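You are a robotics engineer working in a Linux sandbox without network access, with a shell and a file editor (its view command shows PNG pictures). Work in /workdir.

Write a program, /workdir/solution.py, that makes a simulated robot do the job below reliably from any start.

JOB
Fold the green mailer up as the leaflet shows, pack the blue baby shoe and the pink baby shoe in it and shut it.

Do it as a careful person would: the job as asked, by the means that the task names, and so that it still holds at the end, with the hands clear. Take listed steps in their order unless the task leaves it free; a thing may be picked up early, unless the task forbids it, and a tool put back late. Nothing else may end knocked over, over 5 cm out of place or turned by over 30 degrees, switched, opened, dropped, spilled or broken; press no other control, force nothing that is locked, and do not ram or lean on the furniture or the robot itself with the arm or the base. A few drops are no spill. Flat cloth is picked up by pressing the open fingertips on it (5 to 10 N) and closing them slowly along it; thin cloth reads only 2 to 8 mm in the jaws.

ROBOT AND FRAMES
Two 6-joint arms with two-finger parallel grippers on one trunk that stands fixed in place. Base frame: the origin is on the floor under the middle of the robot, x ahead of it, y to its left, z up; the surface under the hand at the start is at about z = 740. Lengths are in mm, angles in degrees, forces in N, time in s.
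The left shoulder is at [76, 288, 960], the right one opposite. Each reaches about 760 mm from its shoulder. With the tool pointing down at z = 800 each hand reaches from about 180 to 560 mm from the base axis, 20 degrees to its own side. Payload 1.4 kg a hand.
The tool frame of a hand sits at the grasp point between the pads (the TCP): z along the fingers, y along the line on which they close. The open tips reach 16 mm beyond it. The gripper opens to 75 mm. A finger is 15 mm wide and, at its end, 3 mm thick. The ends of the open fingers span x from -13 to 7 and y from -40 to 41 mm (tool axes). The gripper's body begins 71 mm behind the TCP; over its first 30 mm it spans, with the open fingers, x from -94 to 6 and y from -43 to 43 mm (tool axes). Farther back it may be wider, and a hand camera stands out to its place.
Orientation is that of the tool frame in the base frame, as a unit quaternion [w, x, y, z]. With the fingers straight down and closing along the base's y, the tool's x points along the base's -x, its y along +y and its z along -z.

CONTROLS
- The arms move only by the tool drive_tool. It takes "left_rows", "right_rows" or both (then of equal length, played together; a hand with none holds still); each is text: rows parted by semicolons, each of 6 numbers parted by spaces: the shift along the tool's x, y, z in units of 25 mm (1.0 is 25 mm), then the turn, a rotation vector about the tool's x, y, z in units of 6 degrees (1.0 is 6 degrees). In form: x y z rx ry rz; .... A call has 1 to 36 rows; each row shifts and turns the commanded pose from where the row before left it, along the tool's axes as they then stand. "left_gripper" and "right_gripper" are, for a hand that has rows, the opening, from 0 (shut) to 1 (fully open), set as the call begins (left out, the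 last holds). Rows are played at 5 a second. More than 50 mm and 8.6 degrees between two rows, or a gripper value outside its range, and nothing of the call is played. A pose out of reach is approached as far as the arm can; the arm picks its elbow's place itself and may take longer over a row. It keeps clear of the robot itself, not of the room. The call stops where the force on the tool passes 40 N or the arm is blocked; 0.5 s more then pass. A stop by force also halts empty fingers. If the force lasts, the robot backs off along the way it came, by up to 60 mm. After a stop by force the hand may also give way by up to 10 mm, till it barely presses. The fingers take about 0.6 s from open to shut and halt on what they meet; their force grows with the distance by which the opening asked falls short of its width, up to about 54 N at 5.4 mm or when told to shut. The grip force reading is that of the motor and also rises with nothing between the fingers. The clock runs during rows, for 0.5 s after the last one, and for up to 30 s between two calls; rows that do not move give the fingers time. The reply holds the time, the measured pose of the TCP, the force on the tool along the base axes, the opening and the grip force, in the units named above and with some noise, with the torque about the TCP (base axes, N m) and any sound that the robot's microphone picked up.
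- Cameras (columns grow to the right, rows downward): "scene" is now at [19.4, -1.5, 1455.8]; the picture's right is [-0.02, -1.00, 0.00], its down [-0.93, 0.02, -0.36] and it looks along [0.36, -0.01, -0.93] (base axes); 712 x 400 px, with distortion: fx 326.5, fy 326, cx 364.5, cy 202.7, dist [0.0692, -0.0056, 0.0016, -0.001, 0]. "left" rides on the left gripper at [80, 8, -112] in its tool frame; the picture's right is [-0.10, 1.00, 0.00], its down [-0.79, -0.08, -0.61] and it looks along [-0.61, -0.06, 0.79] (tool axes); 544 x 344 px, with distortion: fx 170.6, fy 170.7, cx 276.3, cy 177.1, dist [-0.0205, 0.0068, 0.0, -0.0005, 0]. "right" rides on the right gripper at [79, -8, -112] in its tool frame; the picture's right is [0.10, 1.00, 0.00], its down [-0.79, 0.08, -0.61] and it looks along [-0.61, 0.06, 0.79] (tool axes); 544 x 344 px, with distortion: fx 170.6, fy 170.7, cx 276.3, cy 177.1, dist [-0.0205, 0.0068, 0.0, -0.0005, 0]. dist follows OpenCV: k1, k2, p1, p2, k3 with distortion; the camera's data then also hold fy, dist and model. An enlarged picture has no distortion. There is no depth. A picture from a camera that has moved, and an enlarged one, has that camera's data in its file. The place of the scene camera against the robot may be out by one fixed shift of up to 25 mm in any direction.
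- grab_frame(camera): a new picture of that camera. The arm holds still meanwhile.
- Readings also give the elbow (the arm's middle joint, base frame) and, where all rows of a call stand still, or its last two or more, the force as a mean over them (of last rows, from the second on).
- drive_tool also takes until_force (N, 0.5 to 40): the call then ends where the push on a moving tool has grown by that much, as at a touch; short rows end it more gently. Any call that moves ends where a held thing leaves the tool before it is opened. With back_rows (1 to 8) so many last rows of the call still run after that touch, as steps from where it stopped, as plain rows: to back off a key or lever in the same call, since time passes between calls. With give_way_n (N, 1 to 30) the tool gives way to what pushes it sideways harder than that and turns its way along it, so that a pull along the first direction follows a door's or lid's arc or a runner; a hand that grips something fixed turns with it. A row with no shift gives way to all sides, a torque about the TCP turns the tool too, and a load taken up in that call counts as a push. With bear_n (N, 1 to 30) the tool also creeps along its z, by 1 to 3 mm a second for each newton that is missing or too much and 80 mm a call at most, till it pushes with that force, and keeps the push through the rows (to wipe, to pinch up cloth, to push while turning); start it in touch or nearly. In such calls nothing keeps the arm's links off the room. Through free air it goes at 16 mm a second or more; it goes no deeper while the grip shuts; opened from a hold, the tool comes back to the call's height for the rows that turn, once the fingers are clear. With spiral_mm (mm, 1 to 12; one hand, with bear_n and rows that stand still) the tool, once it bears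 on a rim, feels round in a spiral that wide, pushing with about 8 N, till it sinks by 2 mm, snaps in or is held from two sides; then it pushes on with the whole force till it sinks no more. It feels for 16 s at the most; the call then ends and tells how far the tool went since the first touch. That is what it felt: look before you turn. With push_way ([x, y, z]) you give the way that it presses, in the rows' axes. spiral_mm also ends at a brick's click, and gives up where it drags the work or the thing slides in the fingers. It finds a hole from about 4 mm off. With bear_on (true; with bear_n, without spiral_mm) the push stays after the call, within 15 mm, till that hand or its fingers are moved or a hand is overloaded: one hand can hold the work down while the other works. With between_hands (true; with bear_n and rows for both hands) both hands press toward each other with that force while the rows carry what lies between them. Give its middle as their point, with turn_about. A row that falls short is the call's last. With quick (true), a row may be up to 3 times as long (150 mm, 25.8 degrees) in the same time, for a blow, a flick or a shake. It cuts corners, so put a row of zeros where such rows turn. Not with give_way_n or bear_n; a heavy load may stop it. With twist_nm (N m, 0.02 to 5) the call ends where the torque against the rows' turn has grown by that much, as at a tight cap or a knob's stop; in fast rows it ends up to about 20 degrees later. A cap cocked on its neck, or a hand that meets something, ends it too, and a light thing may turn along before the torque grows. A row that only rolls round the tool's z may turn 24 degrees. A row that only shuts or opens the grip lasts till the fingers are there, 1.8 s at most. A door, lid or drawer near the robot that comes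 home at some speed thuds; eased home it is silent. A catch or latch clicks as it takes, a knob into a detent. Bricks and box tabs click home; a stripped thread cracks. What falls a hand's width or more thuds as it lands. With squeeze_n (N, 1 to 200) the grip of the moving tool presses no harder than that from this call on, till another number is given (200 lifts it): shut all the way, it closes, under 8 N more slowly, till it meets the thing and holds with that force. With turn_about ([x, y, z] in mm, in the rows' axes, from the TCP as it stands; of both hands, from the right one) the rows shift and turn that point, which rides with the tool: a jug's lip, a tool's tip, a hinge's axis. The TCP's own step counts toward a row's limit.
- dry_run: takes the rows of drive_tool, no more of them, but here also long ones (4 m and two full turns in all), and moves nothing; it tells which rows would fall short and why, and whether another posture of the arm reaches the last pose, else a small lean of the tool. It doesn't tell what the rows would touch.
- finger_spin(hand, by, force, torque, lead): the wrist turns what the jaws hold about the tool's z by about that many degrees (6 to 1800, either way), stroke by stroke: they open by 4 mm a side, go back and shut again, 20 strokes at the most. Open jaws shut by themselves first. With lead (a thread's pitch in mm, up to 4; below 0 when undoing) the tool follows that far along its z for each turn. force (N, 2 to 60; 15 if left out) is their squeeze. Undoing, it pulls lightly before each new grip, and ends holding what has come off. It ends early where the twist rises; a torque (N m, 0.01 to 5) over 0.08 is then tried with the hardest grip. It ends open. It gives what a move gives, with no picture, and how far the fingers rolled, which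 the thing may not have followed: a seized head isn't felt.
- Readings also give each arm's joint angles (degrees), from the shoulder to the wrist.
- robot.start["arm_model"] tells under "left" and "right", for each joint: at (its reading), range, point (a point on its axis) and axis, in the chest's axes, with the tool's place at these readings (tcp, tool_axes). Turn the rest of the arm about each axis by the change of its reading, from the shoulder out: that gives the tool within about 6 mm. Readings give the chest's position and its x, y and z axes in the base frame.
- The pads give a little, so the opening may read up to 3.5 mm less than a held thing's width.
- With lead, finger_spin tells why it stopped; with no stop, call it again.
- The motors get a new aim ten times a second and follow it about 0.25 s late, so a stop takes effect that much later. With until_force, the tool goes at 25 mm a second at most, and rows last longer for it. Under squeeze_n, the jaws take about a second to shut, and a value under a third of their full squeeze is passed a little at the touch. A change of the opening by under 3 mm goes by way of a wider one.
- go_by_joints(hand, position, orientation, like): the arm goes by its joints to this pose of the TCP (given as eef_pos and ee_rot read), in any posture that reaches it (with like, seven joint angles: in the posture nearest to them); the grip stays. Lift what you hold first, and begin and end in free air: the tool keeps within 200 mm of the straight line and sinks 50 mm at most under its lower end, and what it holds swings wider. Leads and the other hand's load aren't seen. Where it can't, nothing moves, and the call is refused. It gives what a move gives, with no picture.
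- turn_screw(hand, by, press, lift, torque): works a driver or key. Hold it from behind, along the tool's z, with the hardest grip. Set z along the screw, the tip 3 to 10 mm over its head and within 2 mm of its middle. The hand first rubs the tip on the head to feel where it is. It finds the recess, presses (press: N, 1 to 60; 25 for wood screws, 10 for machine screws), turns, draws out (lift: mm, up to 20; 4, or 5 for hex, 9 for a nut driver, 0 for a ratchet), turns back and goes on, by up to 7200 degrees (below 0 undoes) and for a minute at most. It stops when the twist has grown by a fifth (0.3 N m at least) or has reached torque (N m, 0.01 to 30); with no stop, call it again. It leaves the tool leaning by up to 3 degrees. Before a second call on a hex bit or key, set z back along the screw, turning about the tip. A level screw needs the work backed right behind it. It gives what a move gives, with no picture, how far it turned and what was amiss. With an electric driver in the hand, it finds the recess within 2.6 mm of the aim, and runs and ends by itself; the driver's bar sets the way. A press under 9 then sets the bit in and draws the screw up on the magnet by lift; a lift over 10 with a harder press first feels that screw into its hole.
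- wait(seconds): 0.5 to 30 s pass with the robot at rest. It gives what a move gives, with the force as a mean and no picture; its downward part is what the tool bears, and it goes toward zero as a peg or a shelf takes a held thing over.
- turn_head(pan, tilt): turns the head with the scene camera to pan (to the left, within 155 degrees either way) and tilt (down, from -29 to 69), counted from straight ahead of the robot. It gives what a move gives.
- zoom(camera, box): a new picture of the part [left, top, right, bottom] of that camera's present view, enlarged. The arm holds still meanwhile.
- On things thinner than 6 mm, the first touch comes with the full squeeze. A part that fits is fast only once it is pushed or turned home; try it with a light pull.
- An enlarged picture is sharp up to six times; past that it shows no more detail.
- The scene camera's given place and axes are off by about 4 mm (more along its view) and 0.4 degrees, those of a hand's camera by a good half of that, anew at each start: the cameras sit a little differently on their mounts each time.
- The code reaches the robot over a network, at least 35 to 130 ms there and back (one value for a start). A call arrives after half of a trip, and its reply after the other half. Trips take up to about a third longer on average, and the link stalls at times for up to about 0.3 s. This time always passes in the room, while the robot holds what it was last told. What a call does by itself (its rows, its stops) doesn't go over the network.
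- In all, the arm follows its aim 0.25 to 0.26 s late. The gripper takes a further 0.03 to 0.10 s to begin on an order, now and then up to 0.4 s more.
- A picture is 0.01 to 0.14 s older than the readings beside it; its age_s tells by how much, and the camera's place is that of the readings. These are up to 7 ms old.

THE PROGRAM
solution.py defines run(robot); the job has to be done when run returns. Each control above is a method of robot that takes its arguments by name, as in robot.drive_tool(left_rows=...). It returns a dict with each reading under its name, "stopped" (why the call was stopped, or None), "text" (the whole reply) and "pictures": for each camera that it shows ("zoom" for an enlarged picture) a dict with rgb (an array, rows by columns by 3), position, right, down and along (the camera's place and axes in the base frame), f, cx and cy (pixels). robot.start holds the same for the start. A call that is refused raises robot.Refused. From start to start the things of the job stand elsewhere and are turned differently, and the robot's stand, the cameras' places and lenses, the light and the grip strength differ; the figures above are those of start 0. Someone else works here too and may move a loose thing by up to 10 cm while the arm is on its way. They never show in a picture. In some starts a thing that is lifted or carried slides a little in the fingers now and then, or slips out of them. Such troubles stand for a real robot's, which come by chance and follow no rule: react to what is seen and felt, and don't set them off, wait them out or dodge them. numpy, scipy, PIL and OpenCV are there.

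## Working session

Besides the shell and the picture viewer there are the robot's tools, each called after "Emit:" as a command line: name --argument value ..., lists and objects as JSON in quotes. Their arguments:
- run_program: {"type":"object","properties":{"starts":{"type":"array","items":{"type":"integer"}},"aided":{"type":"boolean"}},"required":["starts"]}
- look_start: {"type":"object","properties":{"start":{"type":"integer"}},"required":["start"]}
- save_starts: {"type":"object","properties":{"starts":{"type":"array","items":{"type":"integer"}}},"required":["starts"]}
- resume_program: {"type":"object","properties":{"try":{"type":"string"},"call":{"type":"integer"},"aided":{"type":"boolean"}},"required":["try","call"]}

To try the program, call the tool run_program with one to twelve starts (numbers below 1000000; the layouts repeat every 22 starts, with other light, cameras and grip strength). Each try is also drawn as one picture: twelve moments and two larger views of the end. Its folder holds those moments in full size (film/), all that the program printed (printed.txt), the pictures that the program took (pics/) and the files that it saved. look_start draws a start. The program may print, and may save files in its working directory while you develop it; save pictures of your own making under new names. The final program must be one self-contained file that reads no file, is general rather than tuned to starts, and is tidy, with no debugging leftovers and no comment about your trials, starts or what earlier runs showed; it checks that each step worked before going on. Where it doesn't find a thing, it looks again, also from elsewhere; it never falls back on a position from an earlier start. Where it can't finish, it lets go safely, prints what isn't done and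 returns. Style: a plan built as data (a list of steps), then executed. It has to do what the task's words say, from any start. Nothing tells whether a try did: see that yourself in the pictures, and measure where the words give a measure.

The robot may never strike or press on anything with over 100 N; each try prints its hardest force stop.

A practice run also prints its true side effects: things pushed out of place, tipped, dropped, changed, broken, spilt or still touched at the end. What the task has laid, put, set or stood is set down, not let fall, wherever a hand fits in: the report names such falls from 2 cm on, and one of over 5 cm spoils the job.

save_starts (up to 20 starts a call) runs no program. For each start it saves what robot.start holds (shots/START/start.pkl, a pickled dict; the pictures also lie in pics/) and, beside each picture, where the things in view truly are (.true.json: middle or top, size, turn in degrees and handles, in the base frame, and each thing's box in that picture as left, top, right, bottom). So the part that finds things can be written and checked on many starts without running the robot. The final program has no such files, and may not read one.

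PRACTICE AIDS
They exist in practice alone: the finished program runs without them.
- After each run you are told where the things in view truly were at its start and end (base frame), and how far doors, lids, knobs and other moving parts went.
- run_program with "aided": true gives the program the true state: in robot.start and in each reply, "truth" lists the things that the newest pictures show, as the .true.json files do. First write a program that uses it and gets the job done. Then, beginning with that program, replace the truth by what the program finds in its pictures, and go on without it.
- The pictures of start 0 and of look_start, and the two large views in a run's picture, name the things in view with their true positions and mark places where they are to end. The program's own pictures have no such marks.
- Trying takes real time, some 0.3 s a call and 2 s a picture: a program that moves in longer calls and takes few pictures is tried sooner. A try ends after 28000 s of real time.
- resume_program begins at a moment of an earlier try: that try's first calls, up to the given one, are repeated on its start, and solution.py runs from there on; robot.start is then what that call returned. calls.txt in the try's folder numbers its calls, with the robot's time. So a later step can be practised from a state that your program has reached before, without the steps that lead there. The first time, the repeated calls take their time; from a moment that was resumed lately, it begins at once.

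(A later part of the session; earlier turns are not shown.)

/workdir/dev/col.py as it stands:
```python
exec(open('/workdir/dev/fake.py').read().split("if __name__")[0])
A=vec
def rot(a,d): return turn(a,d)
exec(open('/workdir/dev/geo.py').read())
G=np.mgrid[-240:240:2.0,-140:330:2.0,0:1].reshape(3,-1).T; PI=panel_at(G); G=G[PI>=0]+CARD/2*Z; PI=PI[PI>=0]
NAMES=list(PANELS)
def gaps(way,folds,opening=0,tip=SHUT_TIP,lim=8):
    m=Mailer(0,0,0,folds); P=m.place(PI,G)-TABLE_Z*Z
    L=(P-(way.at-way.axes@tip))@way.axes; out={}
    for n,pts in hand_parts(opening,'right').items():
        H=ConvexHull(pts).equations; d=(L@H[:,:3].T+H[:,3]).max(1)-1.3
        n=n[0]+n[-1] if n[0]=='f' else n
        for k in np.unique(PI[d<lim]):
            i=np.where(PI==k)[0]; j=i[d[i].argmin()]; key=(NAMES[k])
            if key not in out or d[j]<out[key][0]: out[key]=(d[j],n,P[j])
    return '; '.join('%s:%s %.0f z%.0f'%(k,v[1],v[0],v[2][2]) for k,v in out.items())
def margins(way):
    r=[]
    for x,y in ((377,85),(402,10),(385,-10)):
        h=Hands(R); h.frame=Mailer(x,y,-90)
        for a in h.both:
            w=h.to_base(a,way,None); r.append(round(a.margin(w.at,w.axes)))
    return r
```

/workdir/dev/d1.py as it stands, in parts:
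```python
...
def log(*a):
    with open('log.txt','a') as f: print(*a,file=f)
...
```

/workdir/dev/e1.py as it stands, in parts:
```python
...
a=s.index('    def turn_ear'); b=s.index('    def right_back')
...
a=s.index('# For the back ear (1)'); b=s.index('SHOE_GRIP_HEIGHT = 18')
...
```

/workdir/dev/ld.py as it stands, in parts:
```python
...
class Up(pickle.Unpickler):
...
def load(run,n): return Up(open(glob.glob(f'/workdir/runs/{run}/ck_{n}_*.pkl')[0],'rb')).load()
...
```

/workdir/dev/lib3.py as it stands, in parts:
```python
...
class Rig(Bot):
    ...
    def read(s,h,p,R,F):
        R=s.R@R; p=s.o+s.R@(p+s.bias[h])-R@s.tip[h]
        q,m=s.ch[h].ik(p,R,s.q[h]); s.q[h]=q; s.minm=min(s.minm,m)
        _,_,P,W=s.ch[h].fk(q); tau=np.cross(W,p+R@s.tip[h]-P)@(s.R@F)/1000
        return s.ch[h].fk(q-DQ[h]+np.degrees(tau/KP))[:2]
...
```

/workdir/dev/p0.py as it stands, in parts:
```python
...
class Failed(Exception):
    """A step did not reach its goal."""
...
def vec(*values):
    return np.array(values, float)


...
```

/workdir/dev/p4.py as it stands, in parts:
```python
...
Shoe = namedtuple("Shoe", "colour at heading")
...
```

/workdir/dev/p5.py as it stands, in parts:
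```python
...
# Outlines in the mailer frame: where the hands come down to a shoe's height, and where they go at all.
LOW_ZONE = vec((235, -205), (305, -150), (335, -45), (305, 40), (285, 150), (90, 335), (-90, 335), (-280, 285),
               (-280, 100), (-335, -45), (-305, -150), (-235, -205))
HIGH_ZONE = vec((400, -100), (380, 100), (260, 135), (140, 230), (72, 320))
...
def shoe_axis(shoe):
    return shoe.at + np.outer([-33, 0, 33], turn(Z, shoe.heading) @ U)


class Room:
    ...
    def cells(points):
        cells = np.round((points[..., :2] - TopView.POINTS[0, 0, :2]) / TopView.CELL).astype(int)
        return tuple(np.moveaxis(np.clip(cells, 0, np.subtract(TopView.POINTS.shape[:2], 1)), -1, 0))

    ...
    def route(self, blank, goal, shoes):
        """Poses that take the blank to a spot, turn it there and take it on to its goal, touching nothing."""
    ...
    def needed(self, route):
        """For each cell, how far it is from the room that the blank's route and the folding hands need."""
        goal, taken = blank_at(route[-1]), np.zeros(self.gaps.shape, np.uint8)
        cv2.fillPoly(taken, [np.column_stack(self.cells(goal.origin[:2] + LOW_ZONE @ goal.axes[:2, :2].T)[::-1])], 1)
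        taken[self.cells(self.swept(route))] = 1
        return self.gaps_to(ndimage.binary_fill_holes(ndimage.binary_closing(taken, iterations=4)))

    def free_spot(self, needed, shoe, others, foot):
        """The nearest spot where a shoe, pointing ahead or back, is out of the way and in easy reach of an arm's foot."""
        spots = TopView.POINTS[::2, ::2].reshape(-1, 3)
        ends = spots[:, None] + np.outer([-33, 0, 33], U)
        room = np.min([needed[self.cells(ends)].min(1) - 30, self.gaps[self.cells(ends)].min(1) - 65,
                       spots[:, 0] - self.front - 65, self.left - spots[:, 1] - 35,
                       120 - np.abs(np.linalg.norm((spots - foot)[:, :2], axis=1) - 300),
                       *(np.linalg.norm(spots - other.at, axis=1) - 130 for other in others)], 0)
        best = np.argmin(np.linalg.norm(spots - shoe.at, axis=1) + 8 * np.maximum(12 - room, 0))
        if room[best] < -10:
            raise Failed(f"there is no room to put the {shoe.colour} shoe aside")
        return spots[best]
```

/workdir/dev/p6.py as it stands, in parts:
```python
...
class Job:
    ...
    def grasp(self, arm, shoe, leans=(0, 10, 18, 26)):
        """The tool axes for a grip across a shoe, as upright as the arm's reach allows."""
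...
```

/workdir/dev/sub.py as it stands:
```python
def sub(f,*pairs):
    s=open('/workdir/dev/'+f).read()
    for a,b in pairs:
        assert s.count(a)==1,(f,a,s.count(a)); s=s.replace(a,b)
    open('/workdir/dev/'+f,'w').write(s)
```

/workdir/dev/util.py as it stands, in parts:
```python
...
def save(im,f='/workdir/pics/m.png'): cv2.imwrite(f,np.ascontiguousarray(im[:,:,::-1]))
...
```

```bash
cd /workdir/dev; sed -n 50,280p p2.py
```

```text
            tcp, rot, points, joint_axes = self.forward(q)
            miss = np.r_[at - tcp, 150 * rotvec(axes @ rot.T)]
            if np.abs(miss).max() < 0.05:
                break
            jac = np.r_[np.cross(joint_axes, tcp - points).T, 150 * joint_axes.T]
            change = np.degrees(np.linalg.solve(jac.T @ jac + 25 * np.eye(6), jac.T @ miss))
            q = q + change * min(1, 20 / np.abs(change).max())
            q[2] = max(q[2], -10)
        if np.abs(miss).max() > 1:
            return q, -99.0
        return q, min((q - self.limits[:, 0]).min(), (self.limits[:, 1] - q).min())


class Arm:
    """One arm. Its paths are given in its own view of the mailer frame, where u counts toward its own side."""
    load = None
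    squeezing = False

    def __init__(self, start, name):
        self.name, self.side = name, 1 if name == "right" else -1
        self.mirror = np.diag([self.side, 1, 1.0])
        self.tool_mirror = np.diag([1, self.side, 1.0])
        self.chain = self.true_chain = Chain(start["arm_model"][name], vec(*start["chest position"]))
        self.errors = np.zeros(19)  # those of the chain, then the shift and turn of the camera on its mount
        self.tip = SHUT_TIP
        self.read(start)
        self.start_over()

    def read(self, reply):
        w, x, y, z = reply[self.name + "_ee_rot"]
        self.reading = vec(*reply[self.name + "_eef_pos"]), Rotation.from_quat([x, y, z, w]).as_matrix()
        self.angles = self.chain.inverse(*self.reading, vec(*reply[self.name + "_joint angles"])[JOINTS])[0]
        self.force = vec(*reply[self.name + "_wrist_force"])
        self.opening = float(reply[self.name + "_gripper_width"])

    def start_over(self):
        """Takes the measured pose for the commanded one."""
        self.told, self.told_angles, self.bias = self.reading, self.angles, np.zeros(3)
        self.aim = Way(*self.actual())

    def actual(self):
        tcp, axes = self.true_chain.forward(self.angles)[:2]
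        return tcp + axes @ self.tip, axes

    def allow_for(self, errors):
        self.errors, self.true_chain = errors, self.chain.amended(errors)
        tcp, axes = self.true_chain.forward(self.told_angles)[:2]
        self.aim = Way(tcp + axes @ self.tip, axes)

    def offset(self, at):
        """How far from a point the hand is found when its readings put it there."""
        return self.true_chain.forward(self.chain.inverse(at, tool(0, 0, 180), self.chain.zero)[0])[0] - at

    def margin(self, at, axes):
        """How many degrees the joints stay inside their limits with the shut fingertips at a pose."""
        return self.true_chain.inverse(at - axes @ SHUT_TIP, axes, self.chain.zero)[1]

    def work_with(self, tip):
        """Makes another point of the hand the one that paths move."""
        tip = self.tool_mirror @ tip
        self.aim = self.aim._replace(at=self.aim.at + self.aim.axes @ (tip - self.tip))
        self.tip = tip

    def row_to(self, way):
        """The row that takes the hand to a way point (base frame), allowing for the arm's errors and its give."""
        at = way.at + self.bias
        q, margin = self.true_chain.inverse(at - way.axes @ self.tip, way.axes, self.told_angles)
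        _, _, points, axes = self.true_chain.forward(q)
        torques = np.cross(axes, at - points) @ way.force / 1000
        goal, goal_axes = self.chain.forward(q + np.degrees(torques / JOINT_STIFFNESS))[:2]
        if margin < 0:
            raise Failed(f"the {self.name} hand cannot reach {np.round(way.at)}")
        at, axes = self.told
        self.told, self.told_angles = (goal, goal_axes), q
        return np.r_[axes.T @ (goal - at) / 25, np.degrees(rotvec(axes.T @ goal_axes)) / 6]


def tip_corner(arm):
    """How far the fingertip's lowest corner lies under its middle."""
    return np.abs(arm.aim.axes[2]) @ [6, 3, 0]


class Hands:
    """Moves the two arms along paths given in the mailer frame."""

    def __init__(self, robot):
        self.robot = robot
        self.left, self.right = Arm(robot.start, "left"), Arm(robot.start, "right")
        self.both = self.left, self.right
        self.frame = Mailer(390, 0, -90)
        self.heard = ""

    def other(self, arm):
        return self.left if arm is self.right else self.right

    def to_base(self, arm, way, axes, frame=None):
        way, frame = way if isinstance(way, Way) else Way(way), frame or self.frame
        rot = frame.axes @ arm.mirror
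        axes = axes if way.axes is None else rot @ way.axes @ arm.tool_mirror
        return Way(frame.origin + rot @ np.asarray(way.at, float), axes, rot @ np.asarray(way.force, float))

    def own(self, arm, point):
        return arm.mirror @ self.frame.axes.T @ (point - self.frame.origin)

    def where(self, arm):
        return self.own(arm, arm.actual()[0])

    def aimed(self, arm):
        return self.own(arm, arm.aim.at)

    def felt(self, arm):
        return arm.mirror @ self.frame.axes.T @ arm.force

    def move(self, arm, *path, opening=None, **how):
        self.move_together({arm: path}, {} if opening is None else {arm: opening}, **how)

    def move_together(self, paths, openings=None, **how):
        aims = {}
        for arm, path in paths.items():
            aims[arm] = [arm.aim]
            for way in path:
                aims[arm].append(self.to_base(arm, way, aims[arm][-1].axes))
        self.follow(aims, openings, **how)

    def follow(self, aims, openings=None, pace=30, rest=0, **extra):
        """Plays way points (base frame) at so many mm a row, all arms in step, then `rest` still rows."""
        ways = {arm: [] for arm in aims}
        for k in range(1, max(map(len, aims.values()))):
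            legs = {arm: (aim[min(k, len(aim)) - 1], aim[min(k, len(aim) - 1)]) for arm, aim in aims.items()}
            count = 1 + int(max(max(np.linalg.norm(b.at - a.at) / pace, np.linalg.norm(b.force - a.force) / 3,
                                    np.degrees(np.linalg.norm(rotvec(a.axes.T @ b.axes))) / 7) for a, b in legs.values()))
            for arm, (a, b) in legs.items():
                swing = rotvec(a.axes.T @ b.axes)
                ways[arm] += [Way(a.at + t * (b.at - a.at), a.axes @ rotmat(t * swing), a.force + t * (b.force - a.force))
                              for t in np.arange(1, count + 1) / count]
        before = {arm: (arm.told, arm.told_angles) for arm in aims}
        try:
            rows = {arm: [arm.row_to(way) for way in ways[arm]] + [np.zeros(6)] * rest for arm in aims}
        except Failed:
            for arm in aims:
                arm.told, arm.told_angles = before[arm]
            raise
        for arm in aims:
            arm.aim = aims[arm][-1]
        extra.update({arm.name + "_gripper": width / FULL_OPENING for arm, width in (openings or {}).items()})
        for k in range(0, max(map(len, rows.values())), 36):
            biases = {arm: arm.bias for arm in aims}
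            try:
                self.drive({arm: part[k:k + 36] for arm, part in rows.items()}, extra)
            except Slipped as slip:
                if any(arm.load for arm in aims):
                    raise
                left = {arm: ways[arm][min(k + slip.row, len(ways[arm])) - 1:] for arm in aims}
                for arm in aims:
                    arm.bias = biases[arm]
                return self.follow({arm: [arm.aim._replace(force=left[arm][0].force)] + left[arm] for arm in aims},
                                   None, pace + 0.1, rest, **extra)

    def drive(self, rows, extra):
        texts = {arm.name + "_rows": ";".join(" ".join(f"{x:.4f}" for x in row) for row in part)
                 for arm, part in rows.items()}
        reply = self.robot.drive_tool(**texts, **extra)
        self.take(reply)
        short = [line for line in reply["text"].splitlines() if "out of reach" in line]
        if reply["stopped"] or short:
            for arm in rows:
                arm.start_over()
            why = reply["stopped"] or short[0]
            if "left the tool" in why:
                row = re.search(r"row (\d+)", why)
                raise Slipped(int(row[1]) if row else 36)
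            raise Failed(f"a move was cut short ({why})")

    def grip(self, arm, opening, rows=5, newtons=200):
        arm.squeezing = newtons < 200
        self.follow({arm: [arm.aim] * 2}, {arm: opening}, rest=rows - 1, squeeze_n=newtons)

    def wait(self, seconds):
        self.take(self.robot.wait(seconds=seconds))

    def take(self, reply):
        for arm in self.both:
            arm.read(reply)
        self.heard += "".join(line for line in reply["text"].splitlines() if "sound" in line or "heard" in line)

    def renew(self, arm):
        """Gives the arm its pose outright, since rows count from a commanded pose that stops and loads can shift."""
        at, axes = arm.told
        with suppress(self.robot.Refused):
            self.take(self.robot.go_by_joints(hand=arm.name, position=at.tolist(), like=np.insert(arm.angles, 2, 0).tolist(),
                                              orientation=np.roll(Rotation.from_matrix(axes).as_quat(), 1).tolist()))

    def settle(self, *arms, within=0.8, tries=3):
        """Works off what the joints' friction leaves between the aim and the hand."""
        for _ in range(tries):
            misses = {arm: arm.actual()[0] - arm.aim.at for arm in arms}
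            if max(np.abs(miss).max() for miss in misses.values()) < within:
                break
            for arm, miss in misses.items():
                arm.bias = np.clip(arm.bias - 0.9 * miss, -15, 15)
            self.follow({arm: [arm.aim] * 2 for arm in arms}, rest=1)

    def travel(self, arm, *path, **how):
        """A move through free air, which needs none of the last pose's corrections."""
        arm.bias = np.zeros(3)
        self.move(arm, *path, **how)

    def touch(self, arm, at):
        """Sets the hand down near a point; returns the height at which it just touches, or 0 beyond the table."""
        at = at + tip_corner(arm) * Z
        self.move(arm, at + 8 * Z, pace=15, rest=2)
        self.settle(arm, within=1.2, tries=2)
        for height in (2, -2, -6, -10, -14):
            self.move(arm, at + height * Z, pace=4, rest=2)
            if arm.force[2] > 3.5:
                return self.where(arm)[2] + (arm.force[2] - 2) / 7.5
        return 0

    def press(self, points, newtons, brace=(0, 0, 0)):
        """Bears down with shut fingertips on a point for each arm, and sideways with the force `brace`."""
        points = {arm: at + tip_corner(arm) * Z for arm, at in points.items()}
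        self.move_together({arm: [at - Z] for arm, at in points.items()}, pace=3, rest=1)
        asked = dict.fromkeys(points, 0)
        for _ in range(4):
            for arm in points:
                asked[arm] += min(0.6 * (newtons - arm.force[2]), 10)
            self.move_together({arm: [Way(at - Z, None, brace - asked[arm] * Z)] for arm, at in points.items()},
                               pace=3, rest=1)
            if min(arm.force[2] for arm in points) > 0.85 * newtons:
                return
```

```bash
cd /workdir; ls; ls shots | head -30; ls runs | tail -30; cat dev/t28.py; cat dev/ld.py; ls runs/088_start16 runs/088_start20 | head -60
```

```text
__pycache__
dev
pics
runs
shots
solution.py
start0
0
1
10
11
12
13
14
15
16
17
18
19
2
3
4
5
6
7
8
9
080_start17
080_start2
080_start3
080_start5
080_start8
080_start9
081_start17
082_start17
083_start22
083_start24
083_start25
083_start26
083_start27
083_start31
083_start36
083_start39
084_start17
085_start17
086_start17
087_start17
088_start10
088_start11
088_start15
088_start16
088_start18
088_start19
088_start20
088_start21
088_start6
088_start7
exec(open('col.py').read())
play(395,20); m=Mailer(395,20,-90)
S_=1.2; im=np.full((int(620*S_),int(840*S_),3),255,np.uint8)
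def px(p): return np.column_stack([(p[:,0]+420)*S_,(380-p[:,1])*S_]).astype(np.int32)
names=[]; ext={}
for H,thick in ((85,1),(62,2)):
  masks={}
  for name,arm,_,_,at,axes,w,f in LOG:
    if name=='park': continue
    for part,pts in hand_parts(w,arm).items():
        P=(pts@axes.T+at-m.origin)@m.axes
        if P[:,2].min()>H: continue
        lo,hi=P[P[:,2]<=H],P[P[:,2]>H]
        Q=np.vstack([lo]+[a+(b-a)*(H-a[2])/(b[2]-a[2]) for a in lo for b in hi])
        cv2.fillConvexPoly(masks.setdefault(name,np.zeros(im.shape[:2],np.uint8)),cv2.convexHull(px(Q)),1)
  for k,(name,mk) in enumerate(masks.items()):
    c=tuple(int(x) for x in cv2.applyColorMap(np.uint8([[hash(name)%256]]),cv2.COLORMAP_HSV)[0,0]*0.8) if H==62 else (200,200,200)
    cs=cv2.findContours(mk,cv2.RETR_EXTERNAL,cv2.CHAIN_APPROX_SIMPLE)[0]; cv2.drawContours(im,cs,-1,c,thick)
    if H==62:
        P=np.vstack(cs)[:,0]; p=P[np.argmax(np.linalg.norm(P-px(np.zeros((1,2)))[0],axis=1))]; cv2.putText(im,name.replace('lift the edge of the','pry').replace(' the','')[:22],(max(p[0]-60,0),p[1]),0,0.4,c,1)
cv2.polylines(im,[px(LOW_ZONE)],True,(0,0,0),1)
for p in px(RIMS.at): cv2.circle(im,tuple(p),1,(0,120,0),-1)
for u in range(-400,401,100):
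    for v in range(-200,301,100): cv2.drawMarker(im,tuple(px(np.array([[u,v]]))[0]),(0,0,0),0,8)
cv2.imwrite('/workdir/pics/m.png',im)
for k,v in worst().items():
    if v[0]<14: print('%-55s'%k,*v)
import pickle,sys,glob,io
for f in ('p0','p1','p2','p3','p4','p5','p6','p7'): exec(open(f'/workdir/dev/{f}.py').read())
np.set_printoptions(precision=1, suppress=True, linewidth=200)
class Up(pickle.Unpickler):
    def persistent_load(s,k): return None if k=='robot' else eval(k)
def load(run,n): return Up(open(glob.glob(f'/workdir/runs/{run}/ck_{n}_*.pkl')[0],'rb')).load()
import json
from PIL import Image
def shot(run,call):
    d=glob.glob(f'/workdir/runs/{run}')[0]
    z=sorted(glob.glob(d+'/pics/*zoom.png')); zc=[int(l.split()[0]) for l in open(d+'/calls.txt') if l.split()[-1]=='zoom']
    M=dict(zip(zc[::-1],z[::-1])); f=M[call]; j=json.load(open(f[:-3]+'json')); j['rgb']=np.array(Image.open(f).convert('RGB')); return j
def draw(pic,m,name='/workdir/pics/m.png',k=2):
    im=cv2.resize(pic.rgb.astype(np.uint8),None,fx=k,fy=k,interpolation=cv2.INTER_CUBIC)
    r=m.edges(pic.eye)
    for p in pic.project(m.place(r.panel,r.at)): cv2.circle(im,tuple(np.round((p+0.5)*k-0.5).astype(int)),1,(255,0,0),-1)
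    if name: cv2.imwrite(name,im[:,:,::-1])
    return im
runs/088_start16:
calls.txt
ck_1_6.pkl
ck_2_28.pkl
ck_3_50.pkl
film.png
log.txt
printed.txt
solution.py
trace.txt

runs/088_start20:
calls.txt
ck_10_284.pkl
ck_11_292.pkl
ck_12_312.pkl
ck_13_358.pkl
ck_14_418.pkl
ck_15_463.pkl
ck_16_623.pkl
ck_17_711.pkl
ck_18_754.pkl
ck_19_797.pkl
ck_1_6.pkl
ck_20_840.pkl
ck_21_864.pkl
ck_2_28.pkl
ck_3_50.pkl
ck_4_124.pkl
ck_5_151.pkl
ck_6_176.pkl
ck_7_203.pkl
ck_8_247.pkl
ck_9_267.pkl
film.png
log.txt
look_151.pkl
look_176.pkl
look_203.pkl
look_229.pkl
look_247.pkl
look_267.pkl
look_284.pkl
look_292.pkl
look_299.pkl
look_305.pkl
look_312.pkl
look_328.pkl
look_342.pkl
look_358.pkl
look_372.pkl
look_418.pkl
look_434.pkl
look_463.pkl
look_852.pkl
look_864.pkl
printed.txt
solution.py
trace.txt
```

```bash
cd /workdir; ls shots/4 shots/4/pics; python3 - <<'E'
from PIL import Image
import glob
ims=[]
for s in (4,16,9,8,5,14):
    f=glob.glob(f'shots/{s}/pics/*scene.png')[0]; ims.append(Image.open(f).convert('RGB'))
W,H=ims[0].size
m=Image.new('RGB',(W*2,H*3))
for i,im in enumerate(ims): m.paste(im,((i%2)*W,(i//2)*H))
m.save('pics/m.png')
E
cat runs/088_start16/log.txt | cut -c1-330 | head -14; cat runs/088_start20/log.txt | cut -c1-300 | head -24
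```

```text
shots/4:
pics
start.pkl

shots/4/pics:
000_left.json
000_left.png
000_left.true.json
000_right.json
000_right.png
000_right.true.json
000_scene.json
000_scene.png
000_scene.true.json
find the mailer [6 5s] 306,-41,-53 d(-3,-2,1)
  errors [-0.6 -0.8  1.  -4.1 -1.8 -0.8 -8.5  4.  -0.4 -0.3  0.4 -4.3 -6.2  3.7 -0.5 -7.4  0.  -0.2  0. ] misfit [0.7 0.7 0.7 0.7 0.8 0.6 0.9 0.7 0.5]
learn the right arm's errors [28 44s] 306,-41,-53 d(-3,-2,1)
  errors [  0.1  -0.4   1.1  -4.3   1.4   0.8  -9.  -10.6   2.8   0.4   0.2  -6.3  -6.5  -2.5  -0.2  -4.6   0.   -0.2  -0. ] misfit [0.9 0.9 0.8 1.1 1.1 0.5 1.  1.  0.8]
learn the left arm's errors [50 82s] 306,-41,-53 d(-3,-2,1)
  front 182.0 left 412.0 route [[358.0, -2.0, -53.0], [360.0, 40.0, -53.0], [360.0, 40.0, -90.0], [441.0, 79.0, -90.0]] gap 28 [('pink', [363.0, -368.0], 360), ('blue', [321.0, 266.0], 215)]
find the shoes and a place to work [53 82s] 306,-41,-53 d(-3,-2,1)
  picked [323.  264.5 740. ] 217 [331.0, 274.0, 768.0]
    [61]  l aim [254.5 -75.   33. ] err [-0.9  0.9 -1.8] F [ 1.2 -0.5 -2.1] w35
  FAILED set aside the shoes that are in the way :: there is no room to put the blue shoe aside ['clear_way:1189', 'set_aside:1487'] [61 98s] 306,-41,-53 d(-3,-2,1)
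    [61]  l aim [254.5 -75.   33. ] err [-0.9  0.9 -1.8] F [ 1.2 -0.5 -2.1] w35
    [61]  r aim [ 447.2 -128.6  201.8] err [ 0.9  0.4 -0.3] F [-0.7 -0.1 -0.3] w75
    peek  [62 98s] 306,-41,-53 d(-3,-2,1)
  set down [323.  264.5 848. ]
find the mailer [6 5s] 434,84,-127 d(0,5,0)
  errors [ 0.4 -0.6  1.1 -3.6  1.4  2.4 -3.3 10.2  2.5 -0.3  0.6 -4.6 -4.5 -1.4 -0.8 -4.2 -0.1 -0.   0. ] misfit [0.7 1.2 1.1 0.6 0.5 0.5 0.9 0.8 0.8]
learn the right arm's errors [28 46s] 434,83,-127 d(0,4,0)
  errors [-0.1 -0.2  1.6  0.4 -1.1  1.4 17.6  2.2 -2.1  0.5 -0.3 -4.2 -6.9 -0.1 -1.6 -2.7 -0.1 -0.2  0. ] misfit [0.8 0.9 0.8 0.7 0.8 0.7 1.1 1.2 0.7]
learn the left arm's errors [50 86s] 434,83,-127 d(0,4,0)
  front 194.0 left 468.0 route [[486.0, 44.0, -127.0], [460.0, 80.0, -127.0], [460.0, 80.0, -90.0], [451.0, 91.0, -90.0]] gap 16 [('blue', [398.0, 380.0], 318), ('pink', [380.0, -445.0], 260)]
find the shoes and a place to work [53 86s] 434,83,-127 d(0,4,0)
  FAILED set aside the shoes that are in the way :: the fingers shut beside the blue shoe ['clear_way:1189', 'g:1775'] [61 104s] 434,83,-127 d(0,4,0)
    [61]  l aim [368.7   1.1  18. ] err [ 0.   1.4 -0.4] F [ 0.4 -0.4  0.8] w0
    [61]  r aim [ 443.5 -126.7  204. ] err [ 0.5  0.5 -0.2] F [-0.1 -0.2  0.1] w75
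    peek  [62 104s] 434,83,-127 d(0,4,0)
  front 194.0 left 468.0 route [[486.0, 44.0, -127.0], [460.0, 80.0, -127.0], [460.0, 80.0, -90.0], [451.0, 91.0, -90.0]] gap 16 [('blue', [318.0, 387.0], 323), ('pink', [380.0, -445.0], 260)]
find the shoes and a place to work [74 114s] 434,83,-127 d(0,4,0)
  picked [319.3 384.8 740. ] 323 [317.0, 389.0, 768.0]
    [82]  l aim [374.8 -78.7  33. ] err [ 0.1  1.3 -2.9] F [ 1.   0.3 -2.3] w35
  set down [448. 432. 851.]
set aside the shoes that are in th [91 145s] 434,83,-127 d(0,4,0)
  stroke [ 452.1   90.8 -126.9] [ 456.3   80.8 -127.8]
  stroke [ 458.6   80.3 -104.5] [ 454.    78.6 -111.7]
  stroke [461.3  80.3 -85.3] [459.   78.  -94.5]
  stroke [446.4  98.1 -87.7] [452.7  91.1 -90.4]
slide the mailer to that place [124 207s] 388,92,-90 d(1,5,-0)
lift the edge of the right inner f [151 247s] 388,92,-90 d(1,5,-0) Rinn=11/12
lift the edge of the left inner fl [176 289s] 388,92,-90 d(1,4,-0) Linn=16/16
```

View /workdir/pics/m.png

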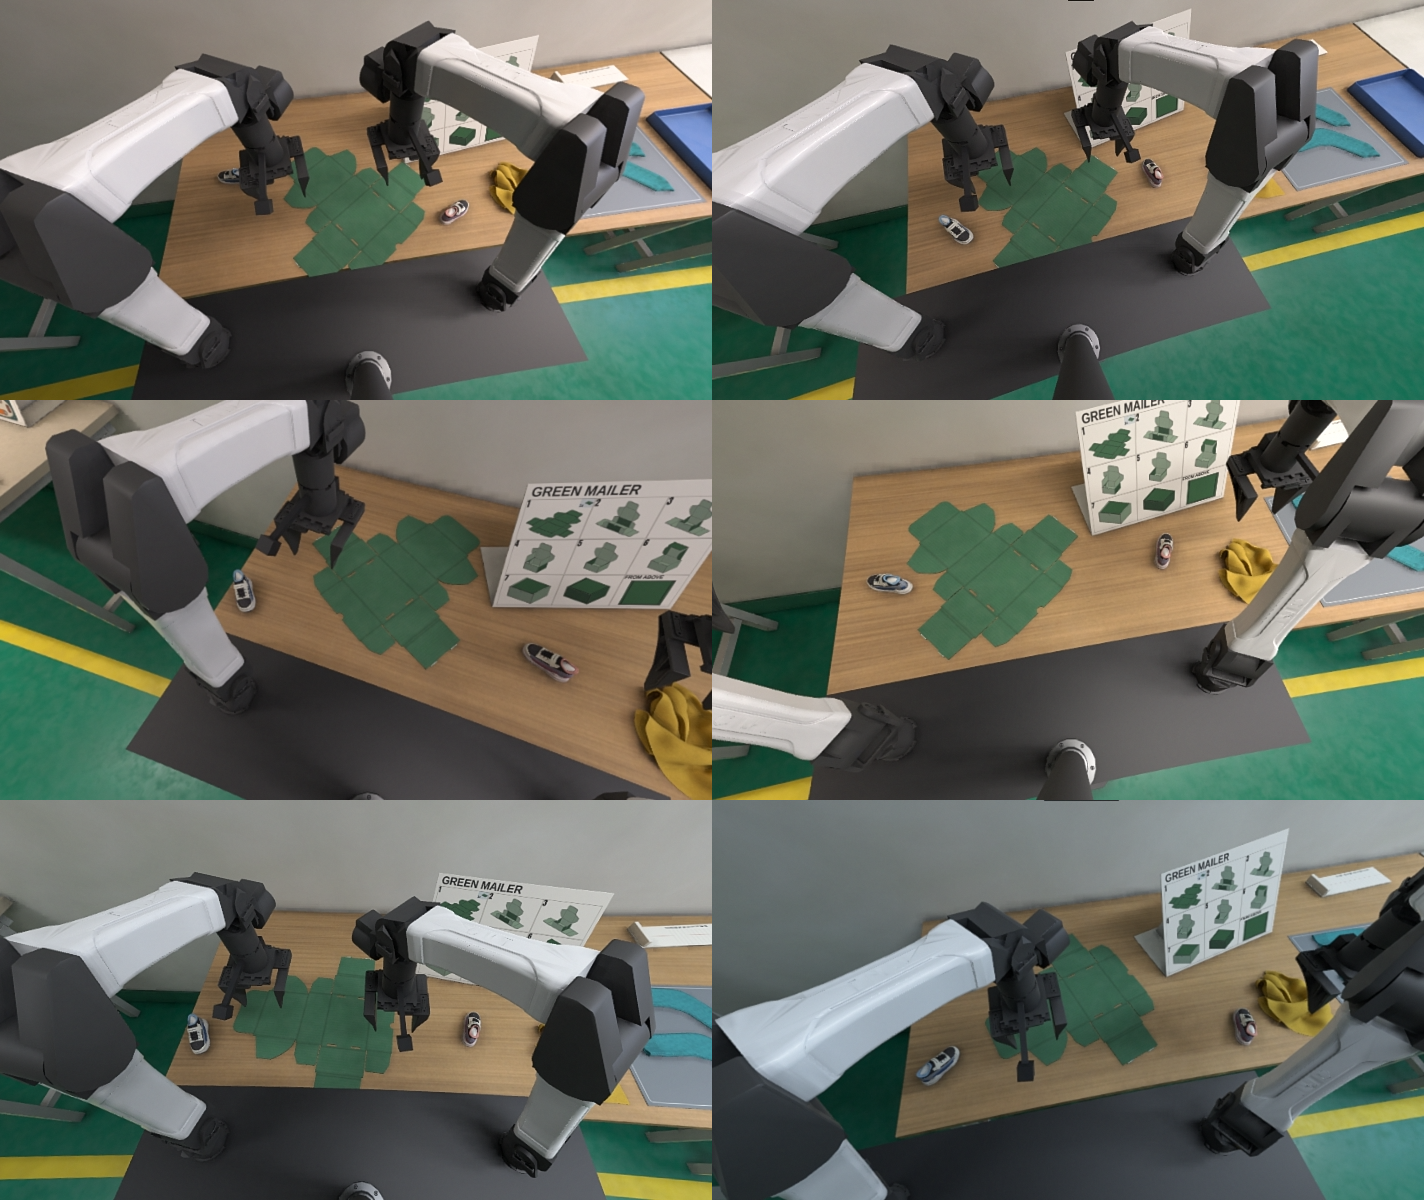

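```bash
cd /workdir/dev; cat p4.py; python3 - <<'E'
from sub import sub
sub('p5.py',
('''LOW_ZONE = vec((235, -205), (305, -150), (335, -45), (305, 40), (285, 150), (90, 335), (-90, 335), (-280, 285),
               (-280, 100), (-335, -45), (-305, -150), (-235, -205))''',
'''LOW_ZONE = vec((250, -215), (325, -155), (360, -60), (355, 10), (300, 150), (90, 335), (-90, 335), (-310, 285),
               (-310, 130), (-355, 10), (-360, -60), (-325, -155), (-250, -215))'''),
('''    def free_spot(self, needed, shoe, others, foot):
        """The nearest spot where a shoe, pointing ahead or back, is out of the way and in easy reach of an arm's foot."""''',
'''    def free_spot(self, needed, shoe, others, foot):
        """A near spot in easy reach of an arm's foot for a shoe that points ahead or back, and the room to spare there."""'''),
('''        best = np.argmin(np.linalg.norm(spots - shoe.at, axis=1) + 8 * np.maximum(12 - room, 0))
        if room[best] < -10:
            raise Failed(f"there is no room to put the {shoe.colour} shoe aside")
        return spots[best]
''','''        best = np.argmin(np.linalg.norm(spots - shoe.at, axis=1) + 12 * np.maximum(15 - room, 0))
        return spots[best], room[best]
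'''))
E
cat > t29.py <<'E'
exec(open('ld.py').read())
import re
seen={}
for f in sorted(glob.glob('/workdir/runs/0[78]*/ck_4_*.pkl'),reverse=True):
    s=int(re.search(r'start(\d+)',f)[1])
    if s%22 in seen: continue
    try: j=Up(open(f,'rb')).load(); j.room.left
    except Exception as e: continue
    seen[s%22]=f
    L=[l for l in open(f.rsplit('/',1)[0]+'/log.txt') if 'route' in l][0]
    sh={c:Shoe(c,vec(*p,740),h) for c,p,h in eval(L[L.index("[('"):])}
    need=j.room.needed(j.route); out=[]
    for c,shoe in sorted(sh.items(),key=lambda x:x[1].at[1]):
        arm=j.hands.left if shoe.at[1]>j.route[0][1] else j.hands.right
        g=need[j.room.cells(shoe_axis(shoe))].min()
        if g<28 or j.grasp(arm,shoe,leans=(0,)) is None:
            o=[x for x in sh.values() if x is not shoe]
            r={a.name:j.room.free_spot(need,shoe,o,a.true_chain.points[0]) for a in j.hands.both}
            out.append((c,shoe.at[:2],{k[0]:(v[0][:2],round(v[1])) for k,v in r.items() if k==arm.name or arm.name=='left'})); sh[c]=shoe._replace(at=r[arm.name][0])
        else: out.append((c,shoe.at[:2],round(g)))
    print(s%22,'f%d l%d'%(j.room.front,j.room.left),j.route[-1][:2].round(),str(out).replace('array','').replace('.,',',').replace('.]',']').replace('([','[').replace('])',']'))
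print(sorted(set(range(22))-set(seen)))
E
python3 t29.py
```

```text
# ---------------------------------------------------------------- shoes

Shoe = namedtuple("Shoe", "colour at heading")


def shoe_ring(middle, length, width, height):
    around = np.arange(0, 360, 20)
    return np.column_stack([middle + length * cos(around), width * np.cbrt(sin(around)) * np.abs(sin(around)) ** 0.4,
                            np.full(len(around), height)])


# Points on a shoe, the toe toward +x: the sole's foot and rim, the collar, the instep and the toe cap.
SHOE_HULL = np.vstack([shoe_ring(*ring) for ring in (
    (0, 54, 22, 3), (0, 55, 22, 14), (-33, 20, 14, 52), (0, 15, 14, 47), (32, 16, 14, 28))])


def is_shoe(tint):
    return (tint[..., 1] < -0.17) & (tint[..., 0] < 0.45)


def redness(tint):
    return tint[..., 1] - tint[..., 0]


def shoe_outline(picture, x, y, heading):
    """Evenly spaced pixels round a shoe's silhouette, and the step of a mm outward at each."""
    at = vec(x, y, TABLE_Z)
    hull = cv2.convexHull(picture.project(SHOE_HULL @ turn(Z, heading).T + at).astype(np.float32))[:, 0]
    hull = np.vstack([hull, hull[:1]])
    run = np.r_[0, np.cumsum(np.linalg.norm(np.diff(hull, axis=0), axis=1))]
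    pixels = np.column_stack([np.interp(np.arange(64) / 64 * run[-1], run, column) for column in hull.T])
    out = (np.roll(pixels, -1, 0) - np.roll(pixels, 1, 0))[:, ::-1] * [1, -1]
    scale = picture.focal[0] / max((at - picture.eye) @ picture.axes[:, 2], 100)
    return pixels, out * scale / (np.linalg.norm(out, axis=1)[:, None] + 1e-9)


def fit_shoe(picture, near):
    """The shoe whose silhouette fits the picture best near a point, if any fits."""
    field = cv2.GaussianBlur(is_shoe(picture.tint).astype(np.float32), (0, 0), 1)
    gaps = vec(-14, -7, -2.5, 2.5, 7, 14)

    def misfit(pose):
        pixels, out = shoe_outline(picture, *pose)
        return 2 * (picture.sample(field, pixels[:, None] + out[:, None] * gaps[:, None]) * np.sign(gaps)).mean()

    def refine(start):
        return minimize(misfit, start, method="Nelder-Mead",
                        options=dict(initial_simplex=start + 8 * np.eye(4, 3), xatol=0.3, fatol=1e-3))

    starts = sorted((vec(near[0] + dx, near[1] + dy, heading) for dx in (-16, 0, 16) for dy in (-16, 0, 16)
                     for heading in range(0, 360, 20)), key=misfit)[:2]
    best = min((refine(start + flip * Z) for start in starts for flip in (0, 180)), key=lambda found: found.fun)
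    inside = cv2.fillConvexPoly(np.zeros_like(field), shoe_outline(picture, *best.x)[0].astype(np.int32), 1) * field
    if best.fun > -0.55 or inside.max() < 0.9:
        return None
    bluest, reddest = np.percentile(redness(picture.tint[inside > 0.5]), (5, 95))
    if reddest - bluest < 0.22:
        return None
    return Shoe("pink" if reddest + bluest > -0.88 else "blue", vec(*best.x[:2], TABLE_Z), best.x[2])


def shoe_spots(picture):
    """The places where the picture shows a motley patch of a shoe's size amid the table, the likeliest first."""
    top = TopView(picture)
    radius = np.hypot(*np.mgrid[-24:25, -24:25]) * top.CELL
    disc, ring = radius < 26, (radius > 72) & (radius < 96)
    patch = is_shoe(top.tint) & top.seen
    share, mean, square = (top.overlap(patch * redness(top.tint) ** power, disc / disc.sum()) + 1e-3 for power in range(3))
    motley = np.clip((square / share - (mean / share) ** 2) / 0.08 ** 2, 0, 1)
    scores = ndimage.gaussian_filter(share * motley * top.overlap(top.table | top.card, ring / ring.sum()), 3)
    peaks = (scores == ndimage.maximum_filter(scores, 21)) & (scores > 0.15)
    spots = top.POINTS[peaks][np.argsort(-scores[peaks])[:4]]
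    return spots + (picture.eye - spots) * [1, 1, 0] * 25 / (picture.eye[2] - TABLE_Z)
7 f254 l512 [474.   9.] [('pink', [ 507, -259], {'r': ([ 472, -384], 9)}), ('blue', [375, 446], {'l': ([368, 464], 6), 'r': ([ 328, -392], 9)})]
6 f190 l520 [462.  15.] [('pink', [ 337, -357], {'r': ([ 280, -384], 15)}), ('blue', [447, 420], 43)]
21 f198 l456 [463.  14.] [('pink', [ 320, -369], {'r': ([ 320, -400], 22)}), ('blue', [354, 330], {'l': ([280, 408], 12), 'r': ([ 464, -384], 15)})]
20 f194 l468 [451.  91.] [('pink', [ 380, -445], 146), ('blue', [398, 380], {'l': ([472, 448], -15), 'r': ([ 280, -312], 15)})]
19 f238 l480 [460.  24.] [('pink', [ 459, -240], {'r': ([ 456, -376], 17)}), ('blue', [572, 355], {'l': ([448, 424], 15), 'r': ([ 320, -424], 14)})]
18 f254 l556 [477.   7.] [('pink', [ 427, -276], {'r': ([ 488, -360], -7)}), ('blue', [368, 400], 28)]
15 f182 l456 [449.  -1.] [('pink', [ 396, -432], 56), ('blue', [414, 311], {'l': ([432, 400], 14), 'r': ([ 256, -392], 9)})]
11 f298 l468 [468.  12.] [('pink', [ 404, -439], 63), ('blue', [415, 360], {'l': ([424, 416], 17), 'r': ([ 496, -352], -6)})]
10 f202 l512 [472.   8.] [('pink', [ 330, -353], {'r': ([ 288, -392], 15)}), ('blue', [380, 318], {'l': ([376, 416], 18), 'r': ([ 464, -392], 16)})]
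17 f290 l568 [460.  17.] [('pink', [ 584, -228], {'r': ([ 488, -344], -8)}), ('blue', [520, 385], {'l': ([456, 416], 17), 'r': ([ 352, -368], -6)})]
14 f174 l376 [431.   9.] [('pink', [ 284, -520], 163), ('blue', [324, 281], {'l': ([224, 360], -21), 'r': ([ 368, -400], 16)})]
9 f194 l504 [446.  71.] [('pink', [ 375, -292], {'r': ([ 376, -336], 18)}), ('blue', [301, 450], {'l': ([264, 464], 5), 'r': ([ 464, -440], 6)})]
5 f178 l516 [434.  70.] [('pink', [ 355, -294], {'r': ([ 352, -336], 18)}), ('blue', [316, 463], {'l': ([312, 472], 9), 'r': ([ 240, -296], -12)})]
4 f194 l524 [441.  58.] [('pink', [ 311, -317], {'r': ([ 312, -352], 18)}), ('blue', [541, 345], {'l': ([448, 456], 17), 'r': ([ 440, -392], 3)})]
3 f246 l408 [467.   6.] [('pink', [ 346, -351], {'r': ([ 344, -408], 22)}), ('blue', [445, 257], {'l': ([480, 376], -3), 'r': ([ 480, -376], 3)})]
2 f234 l556 [456.  -8.] [('pink', [ 338, -259], {'r': ([ 496, -376], -2)}), ('blue', [485, 481], {'l': ([416, 456], 16), 'r': ([ 288, -384], -12)})]
0 f198 l404 [467.   4.] [('pink', [ 398, -484], 100), ('blue', [284, 262], {'l': ([272, 376], -7), 'r': ([ 280, -400], 15)})]
8 f198 l524 [446.  88.] [('pink', [ 425, -328], 48), ('blue', [449, 400], {'l': ([440, 480], 8), 'r': ([ 280, -320], 15)})]
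13 f282 l564 [453.  32.] [('pink', [ 525, -244], {'r': ([ 464, -344], -1)}), ('blue', [544, 462], {'l': ([448, 432], 16), 'r': ([ 344, -376], -6)})]
[1, 12, 16]
```

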